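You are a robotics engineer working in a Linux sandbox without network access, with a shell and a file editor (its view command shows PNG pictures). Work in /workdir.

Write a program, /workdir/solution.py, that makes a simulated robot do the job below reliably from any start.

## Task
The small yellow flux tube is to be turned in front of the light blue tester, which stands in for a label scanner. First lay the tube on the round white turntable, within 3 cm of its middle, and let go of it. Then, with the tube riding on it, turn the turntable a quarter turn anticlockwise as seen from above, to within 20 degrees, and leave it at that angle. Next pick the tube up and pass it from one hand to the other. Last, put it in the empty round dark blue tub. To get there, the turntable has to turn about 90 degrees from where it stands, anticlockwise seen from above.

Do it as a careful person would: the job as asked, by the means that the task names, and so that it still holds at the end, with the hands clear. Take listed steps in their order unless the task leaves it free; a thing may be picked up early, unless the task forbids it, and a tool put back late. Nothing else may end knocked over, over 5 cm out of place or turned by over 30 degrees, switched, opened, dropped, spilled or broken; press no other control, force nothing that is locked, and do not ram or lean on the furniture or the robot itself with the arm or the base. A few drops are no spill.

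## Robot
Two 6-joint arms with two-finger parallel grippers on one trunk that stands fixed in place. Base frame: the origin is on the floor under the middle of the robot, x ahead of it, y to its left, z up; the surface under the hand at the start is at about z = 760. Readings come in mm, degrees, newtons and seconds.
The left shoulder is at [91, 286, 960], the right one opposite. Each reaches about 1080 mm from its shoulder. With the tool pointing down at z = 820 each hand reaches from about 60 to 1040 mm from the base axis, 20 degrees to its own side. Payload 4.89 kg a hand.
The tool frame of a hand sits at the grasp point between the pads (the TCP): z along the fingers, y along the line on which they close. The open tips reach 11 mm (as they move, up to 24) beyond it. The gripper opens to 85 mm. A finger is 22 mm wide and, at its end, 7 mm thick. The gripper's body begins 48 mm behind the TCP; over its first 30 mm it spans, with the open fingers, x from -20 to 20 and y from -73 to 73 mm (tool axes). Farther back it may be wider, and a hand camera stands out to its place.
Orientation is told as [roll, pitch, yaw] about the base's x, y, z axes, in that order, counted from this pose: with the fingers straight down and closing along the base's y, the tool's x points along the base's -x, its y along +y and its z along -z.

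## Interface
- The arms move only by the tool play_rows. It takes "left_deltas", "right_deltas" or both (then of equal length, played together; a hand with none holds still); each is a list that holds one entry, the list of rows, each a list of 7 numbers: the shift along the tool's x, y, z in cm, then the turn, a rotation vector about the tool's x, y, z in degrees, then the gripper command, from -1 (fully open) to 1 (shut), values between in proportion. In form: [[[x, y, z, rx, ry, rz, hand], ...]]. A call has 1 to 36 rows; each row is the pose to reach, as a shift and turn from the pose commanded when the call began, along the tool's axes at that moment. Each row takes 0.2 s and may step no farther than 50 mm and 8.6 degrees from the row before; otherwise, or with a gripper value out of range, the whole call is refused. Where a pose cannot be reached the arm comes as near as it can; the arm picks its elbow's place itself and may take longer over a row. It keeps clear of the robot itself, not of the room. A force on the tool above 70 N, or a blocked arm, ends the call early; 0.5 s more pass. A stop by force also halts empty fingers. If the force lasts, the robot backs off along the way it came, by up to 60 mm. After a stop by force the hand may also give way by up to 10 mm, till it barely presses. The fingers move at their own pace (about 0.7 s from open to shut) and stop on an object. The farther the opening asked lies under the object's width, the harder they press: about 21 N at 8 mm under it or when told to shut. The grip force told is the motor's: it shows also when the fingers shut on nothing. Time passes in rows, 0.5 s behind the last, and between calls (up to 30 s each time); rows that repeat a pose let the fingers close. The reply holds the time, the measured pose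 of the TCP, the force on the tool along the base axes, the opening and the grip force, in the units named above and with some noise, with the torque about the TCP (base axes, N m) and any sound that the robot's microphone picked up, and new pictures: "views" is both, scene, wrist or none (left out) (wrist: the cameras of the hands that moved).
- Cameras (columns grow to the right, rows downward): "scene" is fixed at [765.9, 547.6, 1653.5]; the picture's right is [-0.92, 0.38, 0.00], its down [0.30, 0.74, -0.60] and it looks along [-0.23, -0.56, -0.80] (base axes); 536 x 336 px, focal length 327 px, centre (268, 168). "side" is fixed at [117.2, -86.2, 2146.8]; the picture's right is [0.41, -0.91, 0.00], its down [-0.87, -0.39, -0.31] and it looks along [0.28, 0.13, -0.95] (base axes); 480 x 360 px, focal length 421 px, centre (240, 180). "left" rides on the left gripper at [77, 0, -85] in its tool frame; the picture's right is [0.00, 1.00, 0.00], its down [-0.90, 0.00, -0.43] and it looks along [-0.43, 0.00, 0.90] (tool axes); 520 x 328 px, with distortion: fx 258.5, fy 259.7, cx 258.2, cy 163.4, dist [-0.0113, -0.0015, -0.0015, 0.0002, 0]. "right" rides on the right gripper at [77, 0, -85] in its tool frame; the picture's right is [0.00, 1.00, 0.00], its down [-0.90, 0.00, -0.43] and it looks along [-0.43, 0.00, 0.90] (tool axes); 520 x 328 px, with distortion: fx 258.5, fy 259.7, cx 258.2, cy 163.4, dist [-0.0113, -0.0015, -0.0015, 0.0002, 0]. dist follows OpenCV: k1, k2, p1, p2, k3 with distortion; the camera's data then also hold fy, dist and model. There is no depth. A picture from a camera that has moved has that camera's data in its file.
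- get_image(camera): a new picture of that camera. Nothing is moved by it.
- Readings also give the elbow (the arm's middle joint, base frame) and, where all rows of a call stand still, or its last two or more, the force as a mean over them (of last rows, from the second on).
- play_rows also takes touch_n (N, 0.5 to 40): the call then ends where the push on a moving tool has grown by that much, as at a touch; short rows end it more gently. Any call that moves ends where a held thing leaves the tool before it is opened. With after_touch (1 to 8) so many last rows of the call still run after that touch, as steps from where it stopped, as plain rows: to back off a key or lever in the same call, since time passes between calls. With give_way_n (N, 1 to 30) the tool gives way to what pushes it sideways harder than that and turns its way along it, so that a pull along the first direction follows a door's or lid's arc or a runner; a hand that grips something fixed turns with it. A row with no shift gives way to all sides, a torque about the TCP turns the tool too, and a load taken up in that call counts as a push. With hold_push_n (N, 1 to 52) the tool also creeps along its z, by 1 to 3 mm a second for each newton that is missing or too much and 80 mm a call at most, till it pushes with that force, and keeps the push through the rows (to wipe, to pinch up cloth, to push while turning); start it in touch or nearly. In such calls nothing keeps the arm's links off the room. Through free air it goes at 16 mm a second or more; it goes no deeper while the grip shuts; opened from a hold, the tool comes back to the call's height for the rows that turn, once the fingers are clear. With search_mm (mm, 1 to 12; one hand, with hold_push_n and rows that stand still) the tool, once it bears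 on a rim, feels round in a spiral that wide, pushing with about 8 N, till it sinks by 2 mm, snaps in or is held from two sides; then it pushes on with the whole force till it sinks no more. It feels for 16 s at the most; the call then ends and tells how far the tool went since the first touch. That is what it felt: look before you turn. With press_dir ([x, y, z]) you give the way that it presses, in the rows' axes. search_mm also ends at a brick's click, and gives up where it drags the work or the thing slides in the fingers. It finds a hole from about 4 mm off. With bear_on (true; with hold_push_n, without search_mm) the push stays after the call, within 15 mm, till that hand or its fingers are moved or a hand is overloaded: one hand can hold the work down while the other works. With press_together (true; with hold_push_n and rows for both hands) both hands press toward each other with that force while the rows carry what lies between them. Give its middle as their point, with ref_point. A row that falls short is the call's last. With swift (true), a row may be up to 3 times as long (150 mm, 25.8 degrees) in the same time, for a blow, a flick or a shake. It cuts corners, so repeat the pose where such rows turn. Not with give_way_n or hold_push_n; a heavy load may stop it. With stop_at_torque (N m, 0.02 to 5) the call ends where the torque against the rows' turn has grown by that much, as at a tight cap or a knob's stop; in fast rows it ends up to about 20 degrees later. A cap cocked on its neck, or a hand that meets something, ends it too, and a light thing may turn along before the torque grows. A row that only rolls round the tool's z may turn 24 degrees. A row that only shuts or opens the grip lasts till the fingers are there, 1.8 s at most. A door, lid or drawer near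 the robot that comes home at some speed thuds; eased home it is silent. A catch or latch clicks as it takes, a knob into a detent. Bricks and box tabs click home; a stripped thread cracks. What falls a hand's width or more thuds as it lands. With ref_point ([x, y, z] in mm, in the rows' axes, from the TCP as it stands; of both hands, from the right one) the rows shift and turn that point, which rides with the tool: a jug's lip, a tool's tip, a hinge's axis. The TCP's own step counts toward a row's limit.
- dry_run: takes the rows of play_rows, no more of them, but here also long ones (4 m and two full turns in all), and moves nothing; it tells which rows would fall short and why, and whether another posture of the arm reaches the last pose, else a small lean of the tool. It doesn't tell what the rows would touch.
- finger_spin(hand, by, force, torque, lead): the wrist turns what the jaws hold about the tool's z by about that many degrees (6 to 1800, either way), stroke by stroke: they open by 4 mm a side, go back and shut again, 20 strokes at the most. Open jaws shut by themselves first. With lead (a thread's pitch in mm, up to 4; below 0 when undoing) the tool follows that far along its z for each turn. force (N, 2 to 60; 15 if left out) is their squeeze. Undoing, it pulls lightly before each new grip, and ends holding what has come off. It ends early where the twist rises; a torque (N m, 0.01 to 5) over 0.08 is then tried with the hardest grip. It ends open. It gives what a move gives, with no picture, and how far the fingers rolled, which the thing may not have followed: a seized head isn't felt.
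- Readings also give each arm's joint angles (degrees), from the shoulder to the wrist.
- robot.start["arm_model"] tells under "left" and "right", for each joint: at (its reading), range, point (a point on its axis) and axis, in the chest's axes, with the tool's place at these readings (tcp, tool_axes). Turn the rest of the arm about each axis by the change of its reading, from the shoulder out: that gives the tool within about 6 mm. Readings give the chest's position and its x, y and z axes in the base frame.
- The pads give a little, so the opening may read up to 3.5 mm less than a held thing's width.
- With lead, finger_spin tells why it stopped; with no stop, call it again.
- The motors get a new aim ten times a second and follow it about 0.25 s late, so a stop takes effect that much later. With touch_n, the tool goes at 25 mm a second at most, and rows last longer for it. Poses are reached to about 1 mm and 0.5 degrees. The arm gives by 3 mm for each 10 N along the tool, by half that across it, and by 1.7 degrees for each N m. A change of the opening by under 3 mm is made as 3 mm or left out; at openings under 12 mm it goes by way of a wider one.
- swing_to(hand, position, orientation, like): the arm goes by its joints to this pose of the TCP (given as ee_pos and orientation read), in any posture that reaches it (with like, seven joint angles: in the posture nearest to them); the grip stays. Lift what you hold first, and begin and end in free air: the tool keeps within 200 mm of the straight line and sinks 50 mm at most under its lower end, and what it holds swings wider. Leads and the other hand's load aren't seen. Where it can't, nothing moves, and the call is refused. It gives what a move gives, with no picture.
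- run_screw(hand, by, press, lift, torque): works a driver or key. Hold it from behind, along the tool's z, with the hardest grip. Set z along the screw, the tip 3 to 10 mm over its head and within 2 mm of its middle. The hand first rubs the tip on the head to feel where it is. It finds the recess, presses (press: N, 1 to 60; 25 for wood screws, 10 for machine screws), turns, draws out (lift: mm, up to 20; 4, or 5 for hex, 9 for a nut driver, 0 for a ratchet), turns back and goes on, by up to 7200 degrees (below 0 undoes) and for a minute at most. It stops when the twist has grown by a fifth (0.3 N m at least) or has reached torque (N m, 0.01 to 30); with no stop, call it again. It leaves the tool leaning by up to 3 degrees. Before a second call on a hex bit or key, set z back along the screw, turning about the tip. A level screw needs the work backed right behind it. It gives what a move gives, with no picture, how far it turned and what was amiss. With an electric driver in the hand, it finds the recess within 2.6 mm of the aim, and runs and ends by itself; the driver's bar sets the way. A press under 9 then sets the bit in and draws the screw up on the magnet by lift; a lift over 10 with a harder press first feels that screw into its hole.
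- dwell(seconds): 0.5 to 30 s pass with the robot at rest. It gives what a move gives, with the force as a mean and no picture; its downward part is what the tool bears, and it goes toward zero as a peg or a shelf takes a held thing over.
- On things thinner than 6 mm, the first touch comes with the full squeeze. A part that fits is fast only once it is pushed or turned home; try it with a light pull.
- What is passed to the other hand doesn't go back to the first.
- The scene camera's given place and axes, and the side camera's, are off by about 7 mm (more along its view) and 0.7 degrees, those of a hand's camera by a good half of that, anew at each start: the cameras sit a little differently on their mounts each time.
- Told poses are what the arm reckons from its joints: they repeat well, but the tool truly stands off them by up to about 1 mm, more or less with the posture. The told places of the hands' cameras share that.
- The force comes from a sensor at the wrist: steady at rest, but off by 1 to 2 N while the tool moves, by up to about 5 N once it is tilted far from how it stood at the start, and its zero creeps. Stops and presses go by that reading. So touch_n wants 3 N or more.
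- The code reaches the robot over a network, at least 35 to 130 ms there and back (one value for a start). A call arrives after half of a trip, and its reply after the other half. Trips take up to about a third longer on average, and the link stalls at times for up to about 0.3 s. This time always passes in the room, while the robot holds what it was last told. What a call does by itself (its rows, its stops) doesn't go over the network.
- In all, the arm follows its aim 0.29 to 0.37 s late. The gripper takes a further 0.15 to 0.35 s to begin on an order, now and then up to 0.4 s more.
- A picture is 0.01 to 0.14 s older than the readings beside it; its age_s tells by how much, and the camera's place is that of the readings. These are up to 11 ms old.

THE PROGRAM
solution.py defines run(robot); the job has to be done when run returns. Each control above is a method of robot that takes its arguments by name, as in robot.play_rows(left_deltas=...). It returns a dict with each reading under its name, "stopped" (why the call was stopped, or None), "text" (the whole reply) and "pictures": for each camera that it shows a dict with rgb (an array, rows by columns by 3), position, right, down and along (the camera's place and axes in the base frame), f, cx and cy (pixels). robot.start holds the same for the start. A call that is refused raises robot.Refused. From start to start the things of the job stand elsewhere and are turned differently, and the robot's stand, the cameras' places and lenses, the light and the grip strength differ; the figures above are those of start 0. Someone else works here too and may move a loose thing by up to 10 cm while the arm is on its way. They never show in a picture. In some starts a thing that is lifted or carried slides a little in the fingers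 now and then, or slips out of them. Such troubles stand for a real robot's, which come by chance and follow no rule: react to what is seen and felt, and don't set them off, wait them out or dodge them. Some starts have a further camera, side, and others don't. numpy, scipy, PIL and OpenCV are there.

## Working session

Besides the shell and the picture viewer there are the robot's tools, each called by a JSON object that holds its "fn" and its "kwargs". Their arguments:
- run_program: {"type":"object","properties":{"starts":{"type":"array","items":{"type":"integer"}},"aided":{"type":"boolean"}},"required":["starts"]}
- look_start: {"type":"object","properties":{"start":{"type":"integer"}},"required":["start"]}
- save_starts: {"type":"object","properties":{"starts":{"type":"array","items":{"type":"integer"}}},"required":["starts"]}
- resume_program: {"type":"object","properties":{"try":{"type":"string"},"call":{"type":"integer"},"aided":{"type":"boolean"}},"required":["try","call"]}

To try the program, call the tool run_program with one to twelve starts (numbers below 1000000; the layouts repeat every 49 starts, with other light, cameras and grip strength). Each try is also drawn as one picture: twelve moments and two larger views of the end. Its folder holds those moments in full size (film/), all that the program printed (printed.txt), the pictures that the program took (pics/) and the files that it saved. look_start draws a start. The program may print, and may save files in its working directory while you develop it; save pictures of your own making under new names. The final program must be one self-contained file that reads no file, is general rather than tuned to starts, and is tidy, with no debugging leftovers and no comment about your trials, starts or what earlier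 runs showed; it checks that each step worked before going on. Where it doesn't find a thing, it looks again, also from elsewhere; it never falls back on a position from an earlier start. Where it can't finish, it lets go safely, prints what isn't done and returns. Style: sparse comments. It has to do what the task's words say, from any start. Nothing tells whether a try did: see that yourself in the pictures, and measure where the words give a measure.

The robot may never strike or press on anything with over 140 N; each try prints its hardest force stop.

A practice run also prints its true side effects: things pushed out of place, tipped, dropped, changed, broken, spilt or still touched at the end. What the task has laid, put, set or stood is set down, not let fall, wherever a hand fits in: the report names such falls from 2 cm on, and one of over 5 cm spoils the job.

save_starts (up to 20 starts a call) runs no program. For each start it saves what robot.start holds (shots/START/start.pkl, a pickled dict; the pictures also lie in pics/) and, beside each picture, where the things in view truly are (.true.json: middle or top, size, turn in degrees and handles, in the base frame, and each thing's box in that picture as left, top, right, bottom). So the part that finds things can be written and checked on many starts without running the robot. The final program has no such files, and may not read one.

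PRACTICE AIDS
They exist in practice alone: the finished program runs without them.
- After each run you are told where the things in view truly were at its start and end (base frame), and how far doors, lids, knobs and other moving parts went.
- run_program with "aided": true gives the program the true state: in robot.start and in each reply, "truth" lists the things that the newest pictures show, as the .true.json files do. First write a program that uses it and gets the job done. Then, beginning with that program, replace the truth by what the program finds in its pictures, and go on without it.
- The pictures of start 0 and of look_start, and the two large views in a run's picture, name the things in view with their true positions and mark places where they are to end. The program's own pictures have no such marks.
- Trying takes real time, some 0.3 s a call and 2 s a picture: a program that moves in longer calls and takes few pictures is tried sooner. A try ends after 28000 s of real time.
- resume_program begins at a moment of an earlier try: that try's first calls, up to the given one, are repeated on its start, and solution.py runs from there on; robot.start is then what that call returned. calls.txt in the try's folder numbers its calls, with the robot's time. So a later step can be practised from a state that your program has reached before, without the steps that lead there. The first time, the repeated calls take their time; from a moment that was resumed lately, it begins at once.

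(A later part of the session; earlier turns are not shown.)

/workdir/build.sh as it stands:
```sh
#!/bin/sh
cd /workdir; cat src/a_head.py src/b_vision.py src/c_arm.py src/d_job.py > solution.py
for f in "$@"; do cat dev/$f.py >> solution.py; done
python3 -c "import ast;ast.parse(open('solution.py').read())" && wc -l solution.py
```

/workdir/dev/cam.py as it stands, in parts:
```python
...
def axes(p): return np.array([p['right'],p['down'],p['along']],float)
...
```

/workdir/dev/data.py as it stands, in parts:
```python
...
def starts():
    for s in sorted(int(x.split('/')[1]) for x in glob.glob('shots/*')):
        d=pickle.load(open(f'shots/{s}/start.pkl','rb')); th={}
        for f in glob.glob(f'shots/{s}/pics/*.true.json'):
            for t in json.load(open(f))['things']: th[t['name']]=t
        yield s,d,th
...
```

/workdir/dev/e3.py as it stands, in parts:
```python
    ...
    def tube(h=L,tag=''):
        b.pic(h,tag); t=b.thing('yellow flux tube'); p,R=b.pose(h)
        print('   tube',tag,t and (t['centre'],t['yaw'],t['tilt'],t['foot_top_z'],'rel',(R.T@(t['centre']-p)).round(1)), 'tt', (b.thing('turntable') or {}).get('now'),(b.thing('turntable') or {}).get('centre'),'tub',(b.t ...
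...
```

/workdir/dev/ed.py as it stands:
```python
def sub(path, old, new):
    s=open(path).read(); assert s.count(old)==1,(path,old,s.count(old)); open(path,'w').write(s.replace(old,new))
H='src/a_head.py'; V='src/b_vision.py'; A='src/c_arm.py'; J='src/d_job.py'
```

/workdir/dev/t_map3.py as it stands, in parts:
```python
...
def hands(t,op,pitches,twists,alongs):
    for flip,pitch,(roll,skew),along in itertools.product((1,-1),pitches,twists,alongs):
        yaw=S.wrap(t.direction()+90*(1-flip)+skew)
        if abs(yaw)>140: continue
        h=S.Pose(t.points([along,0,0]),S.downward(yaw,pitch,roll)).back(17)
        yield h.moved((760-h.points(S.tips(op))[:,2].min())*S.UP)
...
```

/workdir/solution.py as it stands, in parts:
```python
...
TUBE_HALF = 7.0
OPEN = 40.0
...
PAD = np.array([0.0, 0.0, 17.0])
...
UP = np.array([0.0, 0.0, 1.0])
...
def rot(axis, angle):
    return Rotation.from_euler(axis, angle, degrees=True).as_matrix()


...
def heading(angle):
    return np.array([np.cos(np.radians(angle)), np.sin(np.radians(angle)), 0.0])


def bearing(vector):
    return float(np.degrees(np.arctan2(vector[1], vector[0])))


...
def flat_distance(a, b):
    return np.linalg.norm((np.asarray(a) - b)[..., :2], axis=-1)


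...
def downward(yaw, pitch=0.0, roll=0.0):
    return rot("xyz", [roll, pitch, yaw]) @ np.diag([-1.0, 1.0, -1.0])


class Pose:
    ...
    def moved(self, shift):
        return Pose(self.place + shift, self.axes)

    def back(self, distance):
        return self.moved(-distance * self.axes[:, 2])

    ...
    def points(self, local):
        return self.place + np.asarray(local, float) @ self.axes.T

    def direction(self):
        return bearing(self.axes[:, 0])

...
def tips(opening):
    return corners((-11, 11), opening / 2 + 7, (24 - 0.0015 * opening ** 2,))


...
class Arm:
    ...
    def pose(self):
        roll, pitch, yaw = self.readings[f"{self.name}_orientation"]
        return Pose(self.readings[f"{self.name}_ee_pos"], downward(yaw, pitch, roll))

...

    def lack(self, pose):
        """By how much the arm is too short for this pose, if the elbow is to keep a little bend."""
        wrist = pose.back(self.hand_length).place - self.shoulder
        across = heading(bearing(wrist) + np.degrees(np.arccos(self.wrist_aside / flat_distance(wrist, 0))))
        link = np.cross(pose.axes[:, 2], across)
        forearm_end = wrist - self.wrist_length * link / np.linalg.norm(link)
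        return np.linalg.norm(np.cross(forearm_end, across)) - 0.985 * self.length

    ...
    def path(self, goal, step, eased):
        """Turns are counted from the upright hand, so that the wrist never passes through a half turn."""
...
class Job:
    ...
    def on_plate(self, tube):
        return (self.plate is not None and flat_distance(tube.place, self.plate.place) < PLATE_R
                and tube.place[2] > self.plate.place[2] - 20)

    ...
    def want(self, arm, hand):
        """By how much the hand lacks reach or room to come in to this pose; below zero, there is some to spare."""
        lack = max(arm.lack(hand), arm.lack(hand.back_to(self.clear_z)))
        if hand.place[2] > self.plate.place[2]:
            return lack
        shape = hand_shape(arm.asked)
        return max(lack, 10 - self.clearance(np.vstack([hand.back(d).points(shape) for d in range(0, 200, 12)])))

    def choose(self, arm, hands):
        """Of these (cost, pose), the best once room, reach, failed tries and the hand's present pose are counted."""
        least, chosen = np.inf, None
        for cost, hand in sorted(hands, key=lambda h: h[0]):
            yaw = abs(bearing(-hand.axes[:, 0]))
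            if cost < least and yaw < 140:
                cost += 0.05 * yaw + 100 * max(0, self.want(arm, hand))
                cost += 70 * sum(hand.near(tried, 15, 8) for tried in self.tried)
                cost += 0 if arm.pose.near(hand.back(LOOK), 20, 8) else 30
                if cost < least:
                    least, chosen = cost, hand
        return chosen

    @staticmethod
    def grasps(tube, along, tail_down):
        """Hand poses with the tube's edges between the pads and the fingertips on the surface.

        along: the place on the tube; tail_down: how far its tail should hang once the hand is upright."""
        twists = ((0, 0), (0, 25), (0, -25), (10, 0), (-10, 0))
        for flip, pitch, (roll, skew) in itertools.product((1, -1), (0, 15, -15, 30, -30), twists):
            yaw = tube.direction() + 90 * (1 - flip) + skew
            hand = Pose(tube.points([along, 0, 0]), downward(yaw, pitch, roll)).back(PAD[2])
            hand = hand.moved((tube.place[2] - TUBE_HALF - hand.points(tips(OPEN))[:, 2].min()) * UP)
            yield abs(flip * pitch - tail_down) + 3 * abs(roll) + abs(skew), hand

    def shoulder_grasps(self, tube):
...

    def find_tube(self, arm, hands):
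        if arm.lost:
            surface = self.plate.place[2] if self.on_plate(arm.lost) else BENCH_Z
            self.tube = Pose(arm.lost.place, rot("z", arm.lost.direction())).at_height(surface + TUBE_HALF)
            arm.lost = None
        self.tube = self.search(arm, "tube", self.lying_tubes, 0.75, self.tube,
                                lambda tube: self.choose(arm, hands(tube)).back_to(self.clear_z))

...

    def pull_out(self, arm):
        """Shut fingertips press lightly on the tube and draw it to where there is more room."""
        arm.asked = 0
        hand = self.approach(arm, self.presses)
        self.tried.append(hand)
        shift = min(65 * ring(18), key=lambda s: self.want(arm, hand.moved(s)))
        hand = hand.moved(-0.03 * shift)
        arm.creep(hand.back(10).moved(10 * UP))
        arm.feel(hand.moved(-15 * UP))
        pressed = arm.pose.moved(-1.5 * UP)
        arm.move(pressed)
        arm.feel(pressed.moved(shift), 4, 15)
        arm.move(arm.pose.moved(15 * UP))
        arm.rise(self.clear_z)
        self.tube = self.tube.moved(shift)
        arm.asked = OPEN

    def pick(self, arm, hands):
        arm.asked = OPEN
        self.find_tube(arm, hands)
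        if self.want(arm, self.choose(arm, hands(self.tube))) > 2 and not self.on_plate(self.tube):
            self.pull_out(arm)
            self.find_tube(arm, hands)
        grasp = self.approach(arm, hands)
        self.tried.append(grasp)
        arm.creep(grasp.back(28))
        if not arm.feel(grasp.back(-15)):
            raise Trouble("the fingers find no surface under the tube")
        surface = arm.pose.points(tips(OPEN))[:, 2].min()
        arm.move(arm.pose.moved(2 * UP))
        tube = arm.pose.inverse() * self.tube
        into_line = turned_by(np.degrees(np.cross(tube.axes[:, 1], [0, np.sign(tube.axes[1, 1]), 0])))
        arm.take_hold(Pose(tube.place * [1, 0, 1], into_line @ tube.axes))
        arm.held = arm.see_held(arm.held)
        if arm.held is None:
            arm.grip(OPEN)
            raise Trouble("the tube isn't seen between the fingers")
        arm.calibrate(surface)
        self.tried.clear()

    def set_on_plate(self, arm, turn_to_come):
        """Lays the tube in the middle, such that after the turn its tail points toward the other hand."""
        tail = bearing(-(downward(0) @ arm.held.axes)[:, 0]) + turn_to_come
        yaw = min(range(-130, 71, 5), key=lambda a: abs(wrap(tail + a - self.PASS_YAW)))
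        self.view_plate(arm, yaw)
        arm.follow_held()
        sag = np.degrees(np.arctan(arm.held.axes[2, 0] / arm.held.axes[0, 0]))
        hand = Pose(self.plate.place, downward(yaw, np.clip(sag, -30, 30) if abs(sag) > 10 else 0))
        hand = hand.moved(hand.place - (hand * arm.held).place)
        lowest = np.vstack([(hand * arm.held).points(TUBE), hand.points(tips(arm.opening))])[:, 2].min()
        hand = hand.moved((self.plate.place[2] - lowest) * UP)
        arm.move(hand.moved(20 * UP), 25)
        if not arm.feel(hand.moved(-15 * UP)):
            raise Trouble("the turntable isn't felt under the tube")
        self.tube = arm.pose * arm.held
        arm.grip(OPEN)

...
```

```bash
cd /workdir && python3 -c "
import pickle,numpy as np
s=pickle.load(open('shots/0/start.pkl','rb'))
for k,v in s['arm_model']['left'].items(): print(k,np.round(v,2).tolist() if not isinstance(v,str) else v)
"; cat dev/kin.py | head -60
```

```text
at [-13.17, -4.73, 0.0, 96.88, 92.12, 90.01, -13.18]
range [[-170.0, 170.0], [-95.0, 112.0], [0.0, 0.0], [2.0, 164.0], [-66.0, 273.0], [-170.0, 170.0], [-175.0, 175.0]]
point [[60.0, 420.0, 0.0], [91.5, 285.6, 0.0], [91.5, 285.6, 0.0], [27.5, 405.2, 423.6], [408.9, 494.5, 408.9], [437.8, 370.8, 408.9], [535.2, 393.6, 308.8]]
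axis [[0.0, 0.0, -1.0], [-0.23, 0.97, 0.0], [0.0, 0.0, 0.0], [-0.23, 0.97, 0.0], [0.23, -0.97, 0.0], [0.97, 0.23, -0.0], [0.0, -0.0, 1.0]]
import sys;sys.path.insert(0,'dev')
from lib import *
from scipy.optimize import least_squares
AM=pickle.load(open('shots/0/start.pkl','rb'))['arm_model']
J=[0,1,3,4,5,6]
def fk(h,q):
    m=AM[h]; R=np.eye(3); t=np.array([0,0,960.]); pts=[]
    for j,a in zip(J,q):
        p=np.array(m['point'][j]); pts.append(R@p+t)
        Q=Rot.from_rotvec(np.array(m['axis'][j])*np.radians(a-m['at'][j])).as_matrix()
        t=t+R@(p-Q@p); R=R@Q
    return R@np.array(m['tcp'])+t, R@np.array(m['tool_axes']).T, pts
def ik(h,p,R,q0=None):
    if q0 is None: q0=np.array(AM[h]['at'])[J]
    def f(q):
        a,A,_=fk(h,q); return np.r_[a-p,300*Rot.from_matrix(A.T@R).as_rotvec()]
    r=least_squares(f,q0); return r.x,np.abs(r.fun).max()
def follow(h,poses):
    q=None
    for p,R in poses: q,e=ik(h,np.array(p,float),R,q)
    return q,e
if __name__=='__main__':
  for tt in ([721,127],[827,92],[757,163],[792,57]):
    for yaw in (-70,-90,-110):
        H=np.array([*tt,1010.])
        ql,el=follow('left',[(H,down(yaw*k/4)) for k in range(5)])
        qr,er=follow('right',[(H+Rz(yaw)@[50,0,0],down(yaw*k/6,50*k/6)) for k in range(7)])
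        print(tt,yaw,ql.round(),round(el,1),qr.round(),round(er,1),[p.round().tolist() for p in fk('right',qr)[2][3:]])Traceback (most recent call last):
  File "<string>", line 4, in <module>
    for k,v in s['arm_model']['left'].items(): print(k,np.round(v,2).tolist() if not isinstance(v,str) else v)
                                                       ~~~~~~~~^^^^^
    return _wrapfunc(a, 'round', decimals=decimals, out=out)
    return _wrapit(obj, method, *args, **kwds)
    result = getattr(arr, method)(*args, **kwds)
numpy._core._exceptions._UFuncOutputCastingError: Cannot cast ufunc 'multiply' output from dtype('float64') to dtype('bool') with casting rule 'same_kind'
```

```bash
cd /workdir && cp -r src src_v3 && cat > dev/e5.py <<'EOF'
import sys;sys.path.insert(0,'dev')
from ed import *
s=open(J).read()
a=s.index('    @staticmethod\n    def presses'); b=s.index('    def find_tube')
s=s[:a]+s[b:]
a=s.index('    def pull_out'); b=s.index('    def pick(')
s=s[:a]+s[b:]
open(J,'w').write(s)
sub(J,'''        if self.want(arm, self.choose(arm, hands(self.tube))) > 2 and not self.on_plate(self.tube):
            self.pull_out(arm)
            self.find_tube(arm, hands)
''','')
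sub(A,'''    def lack(self, pose):
        """By how much the arm is too short for this pose, if the elbow is to keep a little bend."""
        wrist = pose.back(self.hand_length).place - self.shoulder
        across = heading(bearing(wrist) + np.degrees(np.arccos(self.wrist_aside / flat_distance(wrist, 0))))
''','''    def facing(self, pose):
        """The direction of the upright plane in which the arm bends at this pose."""
        wrist = pose.back(self.hand_length).place - self.shoulder
        return bearing(wrist) - np.degrees(np.arcsin(np.clip(self.wrist_aside / flat_distance(wrist, 0), -1, 1)))

    def lack(self, pose):
        """By how much the arm is too short for this pose, if the elbow is to keep a little bend."""
        wrist = pose.back(self.hand_length).place - self.shoulder
        across = heading(self.facing(pose) + 90)
''')
sub(J,'''            yaw = abs(bearing(-hand.axes[:, 0]))
            if cost < least and yaw < 140:
                cost += 0.05 * yaw + 100 * max(0, self.want(arm, hand))
''','''            yaw = bearing(-hand.axes[:, 0])
            if cost < least and max(abs(yaw), abs(yaw - arm.facing(hand))) < 160:
                cost += 0.05 * abs(yaw) + 100 * max(0, self.want(arm, hand))
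''')
sub(J,'''        along: the place on the tube; tail_down: how far its tail should hang once the hand is upright."""
        twists = ((0, 0), (0, 25), (0, -25), (10, 0), (-10, 0))
        for flip, pitch, (roll, skew) in itertools.product((1, -1), (0, 15, -15, 30, -30), twists):
            yaw = tube.direction() + 90 * (1 - flip) + skew
            hand = Pose(tube.points([along, 0, 0]), downward(yaw, pitch, roll)).back(PAD[2])
            hand = hand.moved((tube.place[2] - TUBE_HALF - hand.points(tips(OPEN))[:, 2].min()) * UP)
            yield abs(flip * pitch - tail_down) + 3 * abs(roll) + abs(skew), hand
''','''        along: the best place on the tube; tail_down: how far its tail should hang once the hand is upright."""
        pitches = (0, 15, -15, 30, -30, 40, -40)
        twists = ((0, 0), (0, 25), (0, -25), (10, 0), (-10, 0))
        for flip, spot, pitch, (roll, skew) in itertools.product((1, -1), {along, -5, 3, 14}, pitches, twists):
            yaw = tube.direction() + 90 * (1 - flip) + skew
            hand = Pose(tube.points([spot, 0, 0]), downward(yaw, pitch, roll)).back(PAD[2])
            hand = hand.moved((tube.place[2] - TUBE_HALF - hand.points(tips(OPEN))[:, 2].min()) * UP)
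            yield abs(flip * pitch - tail_down) + 3 * abs(roll) + abs(skew) + 6 * abs(spot - along), hand
''')
sub(J,'np.clip(sag, -30, 30)','np.clip(sag, -40, 40)')
EOF
python3 dev/e5.py && ./build.sh && cat > dev/t_map4.py <<'EOF'
import sys;sys.path.insert(0,'dev');sys.path.insert(0,'.')
import pickle,numpy as np,time,itertools
import solution as S
from multiprocessing import Pool
class R: start=pickle.load(open('shots/0/start.pkl','rb'))
job=S.Job(R); arm=job.giver; arm.asked=S.OPEN
def cell(a):
    plate,b,r=a; job.plate=S.Pose(plate); o=''
    for phi in (0,45,70,90,110,135):
        t=S.Pose([*(job.plate.place+r*S.heading(b))[:2],767],S.rot('z',b+phi))
        w=job.want(arm,job.choose(arm,job.grasps(t,3,0)))
        o+='.' if w<=0 else 'o' if w<=6 else 'x'
    return o
rs=(100,110,120,130,140,160,190,230,280)
with Pool(8) as p:
  for plate in ([827,92,912],[757,92,912]):
    print(plate,rs)
    for b in (20,40,60,90,130,200):
        print(f'{b:3}',*p.map(cell,[(plate,b,r) for r in rs]))
t=S.Pose([800,190,767],S.rot('z',0)); t0=time.time(); job.choose(arm,job.grasps(t,3,0)); print(time.time()-t0)
t=S.Pose([800,390,767],S.rot('z',0)); t0=time.time(); job.choose(arm,job.grasps(t,3,0)); print(time.time()-t0)
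print(arm.facing(arm.pose), job.taker.facing(job.taker.pose))
EOF
time python3 dev/t_map4.py
```

```text
806 solution.py
[827, 92, 912] (100, 110, 120, 130, 140, 160, 190, 230, 280)
 20 xxxxxx xooxxx xxoxxx xxooxx xx..ox xx...x xx.... xxx... xxxx..
 40 xoxxxx x..xxx x...xx x...xx ....ox .....x ...... ...... .x....
 60 ..xxxx ...xxx ....xx ....xx ....ox ...... ...... ...... ......
 90 ..xxxo ...xxo ....x. ....o. ...... ...... ...... ...... ......
130 ..xxxo ...xo. ...... ...... ...... ...... ...... ...... ......
200 ..xxxo ...xo. ...... ...... ...... ...... ...... ...... ......
[757, 92, 912] (100, 110, 120, 130, 140, 160, 190, 230, 280)
 20 xxxxxx x.oxxx x...xx x...xx x...ox x....x ...... ...... ......
 40 xoxxxx o..xxx ....xx ....xx ....ox ...... ...... ...... ......
 60 ..xxxx ...xxx ....xo ....xo ....o. ...... ...... ...... ......
 90 ..xxxo ...xx. ....x. ....o. ...... ...... ...... ...... ......
130 ..xxxo ...xo. ...... ...... ...... ...... ...... ...... ......
200 ..xxxo ...xo. ...... ...... ...... ...... ...... ...... ......
0.10746932029724121
0.011685609817504883
13.176742467841535 12.666313038649072
real	0m39.707s
user	1m12.047s
sys	0m0.263s
```

```bash
cd /workdir && ls shots | wc -l && cat shots/0/pics/*scene*.true.json | head -c 1500; cat dev/data.py
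```

```text
49
{"time_s": 0.0, "things": [{"name": "yellow flux tube", "centre": [854.0, 240.0, 767.0], "size": [66.0, 22.0, 14.0], "yaw": -45.0, "tilt": 0, "foot_top_z": [760.0, 774.0], "box": [185, 288, 211, 304]}, {"name": "turntable plate", "top": [792.0, 57.0, 912.0], "size": [136.0, 136.0], "yaw": -135.0}, {"name": "turntable", "centre": [792.0, 57.0, 906.0], "handles": [[721.0, 127.0, 906.0]], "moves": "turns", "axis": [0.0, 0.0, 1.0], "pivot": [792.0, 57.0, 890.0], "now": 0.0, "shut_open": [0.0, 360.0], "box": [154, 173, 231, 241]}, {"name": "dark blue tub", "centre": [378.0, -131.0, 803.0], "size": [100.0, 98.0, 85.0], "yaw": -65.0, "tilt": 0, "foot_top_z": [760.0, 845.0], "box": [287, 119, 316, 155]}, {"name": "red test probe", "centre": [503.0, -290.0, 769.0], "size": [140.0, 19.0, 19.0], "yaw": 135.0, "tilt": 4, "foot_top_z": [757.0, 781.0], "box": [235, 118, 269, 129]}]}import sys;sys.path.insert(0,'dev')
import pickle,glob,json,numpy as np
def starts():
    for s in sorted(int(x.split('/')[1]) for x in glob.glob('shots/*')):
        d=pickle.load(open(f'shots/{s}/start.pkl','rb')); th={}
        for f in glob.glob(f'shots/{s}/pics/*.true.json'):
            for t in json.load(open(f))['things']: th[t['name']]=t
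        yield s,d,th
def logs(pat):
    for r in sorted(glob.glob(pat)):
        try: log=pickle.load(open(r+'/log.pkl','rb'))
        except Exception: continue
        for i,e in enumerate(log):
            yield r[5:],i,e,{t['name']:t for t in (e.get('truth') or [])}
```

```bash
cd /workdir && cat > dev/t_mc.py <<'EOF'
import sys;sys.path.insert(0,'dev');sys.path.insert(0,'.')
import pickle,numpy as np,itertools
import solution as S
from data import starts
from multiprocessing import Pool
class R: start=pickle.load(open('shots/0/start.pkl','rb'))
job=S.Job(R); arm=job.giver; arm.asked=S.OPEN
L=[(th['turntable']['centre'],th['yellow flux tube']['centre'],th['yellow flux tube']['yaw']) for s,d,th in starts()]
print(sorted(set(l[2] for l in L)))
def extra(t,op,skews):
    for flip,pitch,skew,along in itertools.product((1,-1),(0,15,-15,30,-30,40,-40),skews,(3,-5,14)):
        h=S.Pose(t.points([along,0,0]),S.downward(t.direction()+90*(1-flip)+skew,pitch)).back(17)
        yield 0,h.moved((760-h.points(S.tips(op))[:,2].min())*S.UP)
def one(i):
    g=np.random.default_rng(i); p,t,y=L[i%49]; job.plate=S.Pose([p[0],p[1],912]); arm.asked=40
    t=S.Pose(np.array(t)+g.uniform(50,100)*S.heading(g.uniform(0,360)),S.rot('z',y+g.uniform(-80,80)))
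    if S.flat_distance(t.points(S.TUBE),job.plate.place).min()<85: return None
    w=job.want(arm,job.choose(arm,job.grasps(t,3,0))); w2=w
    if w>6:
        arm.asked=50; w2=job.want(arm,job.choose(arm,extra(t,50,(38,-38))))
    b=S.bearing(t.place-job.plate.place)
    return w,w2,S.flat_distance(t.place,job.plate.place),b,(t.direction()-b)%180,t.place[0]
with Pool(4) as p: r=np.array([x for x in p.map(one,range(3000)) if x])
print(len(r),(r[:,0]>0).mean(),(r[:,0]>6).mean(),(r[:,1]>6).mean())
print(r[r[:,0]>6].round().astype(int)[:40])
EOF
time python3 dev/t_mc.py
```

```text
[-45.0]
2977 0.02116224386966745 0.009741350352704065 0.007389989922741014
[[   9    8  137   49  126  847]
 [  24   11  118   46  110  874]
 [  10    8  137   61  122  859]
 [  17   16  123   36  131  892]
 [  19   17  104   81   97  808]
 [  12   14  135   44  129  889]
 [  12    2  117   71  111  795]
 [  15    0  129   64  108  813]
 [  12   12  106   48   85  862]
 [  12   12  140   45  148  891]
 [  15   16  106   53   94  820]
 [  16   16  119   45  142  876]
 [  20   18   99   89  102  760]
 [  18    8  114   45  102  803]
 [  14   10  101   93   71  752]
 [  17   -5  275   39   39 1040]
 [  28   20  113   43  114  839]
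 [  12   12  106   86   86  765]
 [  16    8  115   57  100  855]
 [  12    1  122   41  143  813]
 [   9   11  110   47   91  867]
 [  16   16  127   55  137  864]
 [  13   10  111   82  104  773]
 [  15    1  128   31  108  866]
 [  17   10  131   52  117  838]
 [  10    4  124   42  173  884]
 [  24   21   94   77   87  779]
 [  22   11  113   61  103  812]
 [  17    3  123   43  106  846]]
real	1m12.272s
user	2m17.530s
sys	0m0.271s
```

```bash
cd /workdir && ./build.sh trace
```

```text
864 solution.py
```

{"fn": "run_program", "kwargs": {"starts": [1,64,67,71,73,74,75,76,77,78,79,80]}}

```text
start 1: the program ran to its end; ended at 141 s after 70 calls; force stops 0; side effects: none; picture: runs/021_start1/film.png
truly, at the start (base frame, mm): yellow flux tube middle [826.0, 260.0, 767.0], turned -45.0 degrees; turntable plate top [757.0, 92.0, 912.0], turned -135.0 degrees; turntable middle [757.0, 92.0, 906.0], turned to 0.0 degrees (shut 0.0, open 360.0); dark blue tub middle [439.0, -104.0, 803.0], turned 28.0 degrees; red test probe middle [467.0, -254.0, 769.0], turned 135.0 degrees; turntable base middle [757.0, 92.0, 895.0], turned -135.0 degrees; earth lead middle [764.0, -217.0, 766.0]; probe lead middle [648.0, -374.0, 764.0]; unwound stator core middle [757.0, 92.0, 825.0], turned -135.0 degrees; coil tester test key middle [871.0, -119.0, 796.0], slid to -0.0 (shut 0.0, open 2.0); test voltage dial middle [757.0, -439.0, 820.0], turned to 0.0 degrees (shut 0.0, open 100.0)
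truly, at the end (base frame, mm): yellow flux tube middle [434.0, -91.0, 769.0], turned -174.0 degrees; turntable plate top [757.0, 92.0, 912.0], turned -48.0 degrees; turntable middle [757.0, 92.0, 906.0], turned to 86.6 degrees (shut 0.0, open 360.0); dark blue tub middle [440.0, -104.0, 803.0], turned 28.0 degrees; red test probe middle [467.0, -254.0, 769.0], turned 135.0 degrees; probe lead middle [648.0, -374.0, 764.0]; turntable base middle [757.0, 92.0, 895.0], turned -135.0 degrees; earth lead middle [764.0, -217.0, 766.0]; test voltage dial middle [757.0, -439.0, 820.0], turned to 0.0 degrees (shut 0.0, open 100.0)
truly, parts that move: turntable turns from 0 (shut) to 360 (open) degrees: 0 at the start, 0 to 86.6 on the way, 86.6 at the end; coil tester test key slides from 0 (shut) to 2 (open) mm: -0 at the start, -0 to -0 on the way, -0 at the end; test voltage dial turns from 0 (shut) to 100 (open) degrees: 0 at the start, 0 to 0 on the way, 0 at the end; coil tester power key slides from 0 (shut) to 2 (open) mm: -0 at the start, -0 to -0 on the way, -0 at the end
Done: the turntable was turned by 86 degrees and the tube is in the tub.

start 64: the program ran to its end; ended at 143 s after 70 calls; force stops 0; side effects: none; picture: runs/021_start64/film.png
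truly, at the start (base frame, mm): yellow flux tube middle [926.0, 219.0, 767.0], turned -45.0 degrees; turntable plate top [792.0, 57.0, 912.0], turned -135.0 degrees; turntable middle [792.0, 57.0, 906.0], turned to 0.0 degrees (shut 0.0, open 360.0); dark blue tub middle [390.0, -141.0, 803.0], turned -104.0 degrees; turntable base middle [792.0, 57.0, 895.0], turned -135.0 degrees; red test probe middle [503.0, -290.0, 769.0], turned 135.0 degrees; unwound stator core middle [792.0, 57.0, 825.0], turned -135.0 degrees; earth lead middle [800.0, -252.0, 766.0]
truly, at the end (base frame, mm): yellow flux tube middle [388.0, -127.0, 769.0], turned 178.0 degrees; turntable plate top [792.0, 57.0, 912.0], turned -47.0 degrees; turntable middle [792.0, 57.0, 906.0], turned to 87.8 degrees (shut 0.0, open 360.0); dark blue tub middle [391.0, -141.0, 803.0], turned -104.0 degrees; red test probe middle [503.0, -290.0, 769.0], turned 135.0 degrees; probe lead middle [683.0, -409.0, 764.0]
truly, parts that move: turntable turns from 0 (shut) to 360 (open) degrees: 0 at the start, -0.1 to 87.8 on the way, 87.8 at the end; coil tester power key slides from 0 (shut) to 2 (open) mm: -0 at the start, -0 to -0 on the way, -0 at the end; coil tester test key slides from 0 (shut) to 2 (open) mm: -0 at the start, -0 to -0 on the way, -0 at the end
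Done: the turntable was turned by 87 degrees and the tube is in the tub.

start 67: the program ran to its end; ended at 138 s after 70 calls; force stops 0; side effects: none; picture: runs/021_start67/film.png
truly, at the start (base frame, mm): yellow flux tube middle [950.0, 278.0, 767.0], turned -45.0 degrees; turntable plate top [827.0, 92.0, 912.0], turned -135.0 degrees; turntable middle [827.0, 92.0, 906.0], turned to 0.0 degrees (shut 0.0, open 360.0); dark blue tub middle [431.0, -78.0, 803.0], turned 160.0 degrees; red test probe middle [538.0, -254.0, 769.0], turned 135.0 degrees; turntable base middle [827.0, 92.0, 895.0], turned -135.0 degrees; unwound stator core middle [827.0, 92.0, 825.0], turned -135.0 degrees; probe lead middle [719.0, -374.0, 764.0]; earth lead middle [835.0, -217.0, 766.0]
truly, at the end (base frame, mm): yellow flux tube middle [430.0, -67.0, 769.0], turned 179.0 degrees; turntable plate top [827.0, 92.0, 912.0], turned -50.0 degrees; turntable middle [827.0, 92.0, 906.0], turned to 84.9 degrees (shut 0.0, open 360.0); dark blue tub middle [432.0, -78.0, 803.0], turned 160.0 degrees; red test probe middle [538.0, -254.0, 769.0], turned 135.0 degrees; probe lead middle [719.0, -374.0, 764.0]
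truly, parts that move: turntable turns from 0 (shut) to 360 (open) degrees: 0 at the start, -0.1 to 84.9 on the way, 84.9 at the end; coil tester power key slides from 0 (shut) to 2 (open) mm: -0 at the start, -0 to -0 on the way, -0 at the end; coil tester test key slides from 0 (shut) to 2 (open) mm: -0 at the start, -0 to -0 on the way, -0 at the end
Done: the turntable was turned by 85 degrees and the tube is in the tub.

start 71: the program ran to its end; ended at 148 s after 70 calls; force stops 0; side effects: none; picture: runs/021_start71/film.png
truly, at the start (base frame, mm): yellow flux tube middle [940.0, 304.0, 767.0], turned -45.0 degrees; turntable plate top [792.0, 127.0, 912.0], turned -135.0 degrees; turntable middle [792.0, 127.0, 906.0], turned to 0.0 degrees (shut 0.0, open 360.0); dark blue tub middle [394.0, -78.0, 803.0], turned -62.0 degrees; red test probe middle [503.0, -219.0, 769.0], turned 135.0 degrees; earth lead middle [800.0, -182.0, 766.0]; probe lead middle [683.0, -339.0, 764.0]; unwound stator core middle [792.0, 127.0, 825.0], turned -135.0 degrees; coil tester test key middle [906.0, -83.0, 796.0], slid to -0.0 (shut 0.0, open 2.0)
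truly, at the end (base frame, mm): yellow flux tube middle [395.0, -64.0, 771.0], turned 169.0 degrees; turntable plate top [792.0, 127.0, 912.0], turned -49.0 degrees; turntable middle [792.0, 127.0, 906.0], turned to 85.6 degrees (shut 0.0, open 360.0); dark blue tub middle [394.0, -78.0, 803.0], turned -62.0 degrees; red test probe middle [503.0, -219.0, 769.0], turned 135.0 degrees; probe lead middle [683.0, -339.0, 764.0]; turntable base middle [792.0, 127.0, 895.0], turned -135.0 degrees
truly, parts that move: turntable turns from 0 (shut) to 360 (open) degrees: 0 at the start, -0.4 to 85.6 on the way, 85.6 at the end; coil tester test key slides from 0 (shut) to 2 (open) mm: -0 at the start, -0 to -0 on the way, -0 at the end; coil tester power key slides from 0 (shut) to 2 (open) mm: -0 at the start, -0 to -0 on the way, -0 at the end
Done: the turntable was turned by 85 degrees and the tube is in the tub.

start 73: the program ran to its end; ended at 233 s after 110 calls; force stops 0; side effects: none; picture: runs/021_start73/film.png
truly, at the start (base frame, mm): yellow flux tube middle [795.0, 323.0, 767.0], turned -45.0 degrees; turntable plate top [757.0, 92.0, 912.0], turned -135.0 degrees; turntable middle [757.0, 92.0, 906.0], turned to 0.0 degrees (shut 0.0, open 360.0); dark blue tub middle [378.0, -72.0, 803.0], turned 27.0 degrees; unwound stator core middle [757.0, 92.0, 825.0], turned -135.0 degrees; red test probe middle [467.0, -254.0, 769.0], turned 135.0 degrees; earth lead middle [764.0, -217.0, 766.0]; coil tester test key middle [871.0, -118.0, 796.0], slid to -0.0 (shut 0.0, open 2.0)
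truly, at the end (base frame, mm): yellow flux tube middle [378.0, -61.0, 769.0], turned -176.0 degrees; turntable plate top [757.0, 92.0, 912.0], turned -49.0 degrees; turntable middle [757.0, 92.0, 906.0], turned to 85.7 degrees (shut 0.0, open 360.0); dark blue tub middle [378.0, -72.0, 803.0], turned 27.0 degrees; red test probe middle [467.0, -254.0, 769.0], turned 135.0 degrees; probe lead middle [648.0, -374.0, 764.0]; turntable base middle [757.0, 92.0, 895.0], turned -135.0 degrees; earth lead middle [764.0, -217.0, 766.0]; test voltage dial middle [757.0, -438.0, 820.0], turned to 0.0 degrees (shut 0.0, open 100.0)
truly, parts that move: turntable turns from 0 (shut) to 360 (open) degrees: 0 at the start, -0.1 to 85.7 on the way, 85.7 at the end; coil tester test key slides from 0 (shut) to 2 (open) mm: -0 at the start, -0 to -0 on the way, -0 at the end; test voltage dial turns from 0 (shut) to 100 (open) degrees: 0 at the start, 0 to 0 on the way, 0 at the end; coil tester power key slides from 0 (shut) to 2 (open) mm: -0 at the start, -0 to -0 on the way, -0 at the end
Trying again: the tube slipped out of the left hand.
Trying again: the left hand missed the tube.
Trying again: the tube slipped out of the left hand.
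Done: the turntable was turned by 86 degrees and the tube is in the tub.

start 74: the program ran to its end; ended at 138 s after 70 calls; force stops 0; side effects: none; picture: runs/021_start74/film.png
truly, at the start (base frame, mm): yellow flux tube middle [747.0, 328.0, 767.0], turned -45.0 degrees; turntable plate top [757.0, 92.0, 912.0], turned -135.0 degrees; turntable middle [757.0, 92.0, 906.0], turned to 0.0 degrees (shut 0.0, open 360.0); dark blue tub middle [364.0, -77.0, 803.0], turned -72.0 degrees; red test probe middle [467.0, -254.0, 769.0], turned 135.0 degrees
truly, at the end (base frame, mm): yellow flux tube middle [360.0, -63.0, 769.0], turned -175.0 degrees; turntable plate top [757.0, 92.0, 912.0], turned -48.0 degrees; turntable middle [757.0, 92.0, 906.0], turned to 86.6 degrees (shut 0.0, open 360.0); dark blue tub middle [364.0, -77.0, 803.0], turned -72.0 degrees; red test probe middle [467.0, -254.0, 769.0], turned 135.0 degrees; probe lead middle [648.0, -374.0, 764.0]; earth lead middle [764.0, -217.0, 766.0]; turntable base middle [757.0, 92.0, 895.0], turned -135.0 degrees; test voltage dial middle [757.0, -439.0, 820.0], turned to 0.0 degrees (shut 0.0, open 100.0)
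truly, parts that move: turntable turns from 0 (shut) to 360 (open) degrees: 0 at the start, -0.1 to 86.6 on the way, 86.6 at the end; test voltage dial turns from 0 (shut) to 100 (open) degrees: 0 at the start, 0 to 0 on the way, 0 at the end; coil tester power key slides from 0 (shut) to 2 (open) mm: -0 at the start, -0 to -0 on the way, -0 at the end; coil tester test key slides from 0 (shut) to 2 (open) mm: -0 at the start, -0 to -0 on the way, -0 at the end
Done: the turntable was turned by 86 degrees and the tube is in the tub.

start 75: the program ran to its end; ended at 144 s after 70 calls; force stops 0; side effects: none; picture: runs/021_start75/film.png
truly, at the start (base frame, mm): yellow flux tube middle [811.0, 370.0, 767.0], turned -45.0 degrees; turntable plate top [757.0, 163.0, 912.0], turned -135.0 degrees; turntable middle [757.0, 163.0, 906.0], turned to 0.0 degrees (shut 0.0, open 360.0); dark blue tub middle [353.0, -6.0, 803.0], turned 103.0 degrees; turntable base middle [757.0, 163.0, 895.0], turned -135.0 degrees; red test probe middle [467.0, -184.0, 769.0], turned 135.0 degrees; unwound stator core middle [757.0, 163.0, 825.0], turned -135.0 degrees
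truly, at the end (base frame, mm): yellow flux tube middle [354.0, 0.0, 769.0], turned -175.0 degrees; turntable plate top [757.0, 163.0, 912.0], turned -46.0 degrees; turntable middle [757.0, 163.0, 906.0], turned to 89.3 degrees (shut 0.0, open 360.0); dark blue tub middle [353.0, -6.0, 803.0], turned 103.0 degrees; red test probe middle [467.0, -184.0, 769.0], turned 135.0 degrees; probe lead middle [648.0, -304.0, 764.0]; turntable base middle [757.0, 163.0, 895.0], turned -135.0 degrees; test voltage dial middle [757.0, -368.0, 820.0], turned to 0.0 degrees (shut 0.0, open 100.0); unwound stator core middle [757.0, 163.0, 825.0], turned -135.0 degrees; earth lead middle [764.0, -146.0, 766.0]
truly, parts that move: turntable turns from 0 (shut) to 360 (open) degrees: 0 at the start, 0 to 89.3 on the way, 89.3 at the end; test voltage dial turns from 0 (shut) to 100 (open) degrees: 0 at the start, 0 to 0 on the way, 0 at the end; coil tester power key slides from 0 (shut) to 2 (open) mm: -0 at the start, -0 to -0 on the way, -0 at the end; coil tester test key slides from 0 (shut) to 2 (open) mm: -0 at the start, -0 to -0 on the way, -0 at the end
Done: the turntable was turned by 89 degrees and the tube is in the tub.

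start 76: the program ran to its end; ended at 140 s after 70 calls; force stops 0; side effects: none; picture: runs/021_start76/film.png
truly, at the start (base frame, mm): yellow flux tube middle [854.0, 325.0, 767.0], turned -45.0 degrees; turntable plate top [757.0, 92.0, 912.0], turned -135.0 degrees; turntable middle [757.0, 92.0, 906.0], turned to 0.0 degrees (shut 0.0, open 360.0); dark blue tub middle [390.0, -43.0, 803.0], turned -108.0 degrees; turntable base middle [757.0, 92.0, 895.0], turned -135.0 degrees; red test probe middle [467.0, -254.0, 769.0], turned 135.0 degrees; unwound stator core middle [757.0, 92.0, 825.0], turned -135.0 degrees
truly, at the end (base frame, mm): yellow flux tube middle [394.0, -31.0, 773.0], turned 170.0 degrees; turntable plate top [757.0, 92.0, 912.0], turned -49.0 degrees; turntable middle [757.0, 92.0, 906.0], turned to 86.5 degrees (shut 0.0, open 360.0); dark blue tub middle [390.0, -43.0, 803.0], turned -108.0 degrees; red test probe middle [467.0, -254.0, 769.0], turned 135.0 degrees; probe lead middle [648.0, -374.0, 764.0]; earth lead middle [764.0, -217.0, 766.0]; turntable base middle [757.0, 92.0, 895.0], turned -135.0 degrees; test voltage dial middle [757.0, -439.0, 820.0], turned to 0.0 degrees (shut 0.0, open 100.0)
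truly, parts that move: turntable turns from 0 (shut) to 360 (open) degrees: 0 at the start, -0.1 to 86.5 on the way, 86.5 at the end; test voltage dial turns from 0 (shut) to 100 (open) degrees: 0 at the start, 0 to 0 on the way, 0 at the end; coil tester power key slides from 0 (shut) to 2 (open) mm: -0 at the start, -0 to -0 on the way, -0 at the end; coil tester test key slides from 0 (shut) to 2 (open) mm: -0 at the start, -0 to -0 on the way, -0 at the end
Done: the turntable was turned by 86 degrees and the tube is in the tub.

start 77: the program ran to its end; ended at 140 s after 71 calls; force stops 0; side effects: none; picture: runs/021_start77/film.png
truly, at the start (base frame, mm): yellow flux tube middle [848.0, 312.0, 767.0], turned -45.0 degrees; turntable plate top [792.0, 127.0, 912.0], turned -135.0 degrees; turntable middle [792.0, 127.0, 906.0], turned to 0.0 degrees (shut 0.0, open 360.0); dark blue tub middle [392.0, -45.0, 803.0], turned -10.0 degrees; turntable base middle [792.0, 127.0, 895.0], turned -135.0 degrees; red test probe middle [503.0, -219.0, 769.0], turned 135.0 degrees; unwound stator core middle [792.0, 127.0, 825.0], turned -135.0 degrees; earth lead middle [800.0, -182.0, 766.0]; coil tester test key middle [906.0, -83.0, 796.0], slid to -0.0 (shut 0.0, open 2.0)
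truly, at the end (base frame, mm): yellow flux tube middle [392.0, -46.0, 769.0], turned 176.0 degrees; turntable plate top [792.0, 127.0, 912.0], turned -49.0 degrees; turntable middle [792.0, 127.0, 906.0], turned to 85.7 degrees (shut 0.0, open 360.0); dark blue tub middle [393.0, -45.0, 803.0], turned -10.0 degrees; red test probe middle [503.0, -219.0, 769.0], turned 135.0 degrees; probe lead middle [683.0, -339.0, 764.0]; turntable base middle [792.0, 127.0, 895.0], turned -135.0 degrees
truly, parts that move: turntable turns from 0 (shut) to 360 (open) degrees: 0 at the start, 0 to 85.7 on the way, 85.7 at the end; coil tester test key slides from 0 (shut) to 2 (open) mm: -0 at the start, -0 to -0 on the way, -0 at the end; coil tester power key slides from 0 (shut) to 2 (open) mm: -0 at the start, -0 to -0 on the way, -0 at the end
Done: the turntable was turned by 85 degrees and the tube is in the tub.

start 78: the program ran to its end; ended at 137 s after 70 calls; force stops 0; side effects: none; picture: runs/021_start78/film.png
truly, at the start (base frame, mm): yellow flux tube middle [769.0, 327.0, 767.0], turned -45.0 degrees; turntable plate top [721.0, 127.0, 912.0], turned -135.0 degrees; turntable middle [721.0, 127.0, 906.0], turned to 0.0 degrees (shut 0.0, open 360.0); dark blue tub middle [349.0, -4.0, 803.0], turned -46.0 degrees; red test probe middle [432.0, -219.0, 769.0], turned 135.0 degrees; unwound stator core middle [721.0, 127.0, 825.0], turned -135.0 degrees
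truly, at the end (base frame, mm): yellow flux tube middle [348.0, 4.0, 769.0], turned -176.0 degrees; turntable plate top [721.0, 127.0, 912.0], turned -47.0 degrees; turntable middle [721.0, 127.0, 906.0], turned to 88.4 degrees (shut 0.0, open 360.0); dark blue tub middle [350.0, -4.0, 803.0], turned -46.0 degrees; red test probe middle [432.0, -219.0, 769.0], turned 135.0 degrees; probe lead middle [612.0, -339.0, 764.0]; turntable base middle [721.0, 127.0, 895.0], turned -135.0 degrees; test voltage dial middle [721.0, -403.0, 820.0], turned to 0.0 degrees (shut 0.0, open 100.0); earth lead middle [729.0, -182.0, 766.0]; unwound stator core middle [721.0, 127.0, 825.0], turned -135.0 degrees; high voltage key middle [767.0, -371.0, 797.0], slid to -0.0 (shut 0.0, open 2.0)
truly, parts that move: turntable turns from 0 (shut) to 360 (open) degrees: 0 at the start, -0.1 to 88.4 on the way, 88.4 at the end; test voltage dial turns from 0 (shut) to 100 (open) degrees: 0 at the start, 0 to 0 on the way, 0 at the end; high voltage key slides from 0 (shut) to 2 (open) mm: -0 at the start, -0 to -0 on the way, -0 at the end; coil tester power key slides from 0 (shut) to 2 (open) mm: -0 at the start, -0 to -0 on the way, -0 at the end; coil tester test key slides from 0 (shut) to 2 (open) mm: -0 at the start, -0 to -0 on the way, -0 at the end
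Done: the turntable was turned by 88 degrees and the tube is in the tub.

start 79: the program ran to its end; ended at 140 s after 70 calls; force stops 0; side effects: none; picture: runs/021_start79/film.png
truly, at the start (base frame, mm): yellow flux tube middle [879.0, 304.0, 767.0], turned -45.0 degrees; turntable plate top [792.0, 57.0, 912.0], turned -135.0 degrees; turntable middle [792.0, 57.0, 906.0], turned to 0.0 degrees (shut 0.0, open 360.0); dark blue tub middle [436.0, -102.0, 803.0], turned 100.0 degrees; turntable base middle [792.0, 57.0, 895.0], turned -135.0 degrees; unwound stator core middle [792.0, 57.0, 825.0], turned -135.0 degrees; red test probe middle [503.0, -290.0, 769.0], turned 135.0 degrees; earth lead middle [800.0, -252.0, 766.0]; coil tester test key middle [906.0, -154.0, 796.0], slid to -0.0 (shut 0.0, open 2.0); probe lead middle [683.0, -409.0, 764.0]; coil tester power key middle [940.0, -120.0, 796.0], slid to -0.0 (shut 0.0, open 2.0)
truly, at the end (base frame, mm): yellow flux tube middle [445.0, -88.0, 773.0], turned 143.0 degrees; turntable plate top [792.0, 57.0, 912.0], turned -50.0 degrees; turntable middle [792.0, 57.0, 906.0], turned to 85.3 degrees (shut 0.0, open 360.0); dark blue tub middle [436.0, -102.0, 803.0], turned 100.0 degrees; red test probe middle [503.0, -290.0, 769.0], turned 135.0 degrees; probe lead middle [683.0, -409.0, 764.0]
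truly, parts that move: turntable turns from 0 (shut) to 360 (open) degrees: 0 at the start, -0.1 to 85.3 on the way, 85.3 at the end; coil tester test key slides from 0 (shut) to 2 (open) mm: -0 at the start, -0 to -0 on the way, -0 at the end; coil tester power key slides from 0 (shut) to 2 (open) mm: -0 at the start, -0 to -0 on the way, -0 at the end
Done: the turntable was turned by 85 degrees and the tube is in the tub.

start 80: the program ran to its end; ended at 142 s after 70 calls; force stops 0; side effects: none; picture: runs/021_start80/film.png
truly, at the start (base frame, mm): yellow flux tube middle [814.0, 271.0, 767.0], turned -45.0 degrees; turntable plate top [757.0, 92.0, 912.0], turned -135.0 degrees; turntable middle [757.0, 92.0, 906.0], turned to 0.0 degrees (shut 0.0, open 360.0); dark blue tub middle [351.0, -98.0, 803.0], turned -40.0 degrees; unwound stator core middle [757.0, 92.0, 825.0], turned -135.0 degrees; red test probe middle [467.0, -254.0, 769.0], turned 135.0 degrees
truly, at the end (base frame, mm): yellow flux tube middle [351.0, -89.0, 773.0], turned 179.0 degrees; turntable plate top [757.0, 92.0, 912.0], turned -48.0 degrees; turntable middle [757.0, 92.0, 906.0], turned to 86.6 degrees (shut 0.0, open 360.0); dark blue tub middle [352.0, -98.0, 803.0], turned -40.0 degrees; red test probe middle [467.0, -254.0, 769.0], turned 135.0 degrees; probe lead middle [648.0, -374.0, 764.0]; turntable base middle [757.0, 92.0, 895.0], turned -135.0 degrees; earth lead middle [764.0, -217.0, 766.0]; test voltage dial middle [757.0, -439.0, 820.0], turned to 0.0 degrees (shut 0.0, open 100.0)
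truly, parts that move: turntable turns from 0 (shut) to 360 (open) degrees: 0 at the start, -0.1 to 86.6 on the way, 86.6 at the end; test voltage dial turns from 0 (shut) to 100 (open) degrees: 0 at the start, 0 to 0 on the way, 0 at the end; coil tester power key slides from 0 (shut) to 2 (open) mm: -0 at the start, -0 to -0 on the way, -0 at the end; coil tester test key slides from 0 (shut) to 2 (open) mm: -0 at the start, -0 to -0 on the way, -0 at the end
Done: the turntable was turned by 86 degrees and the tube is in the tub.
```

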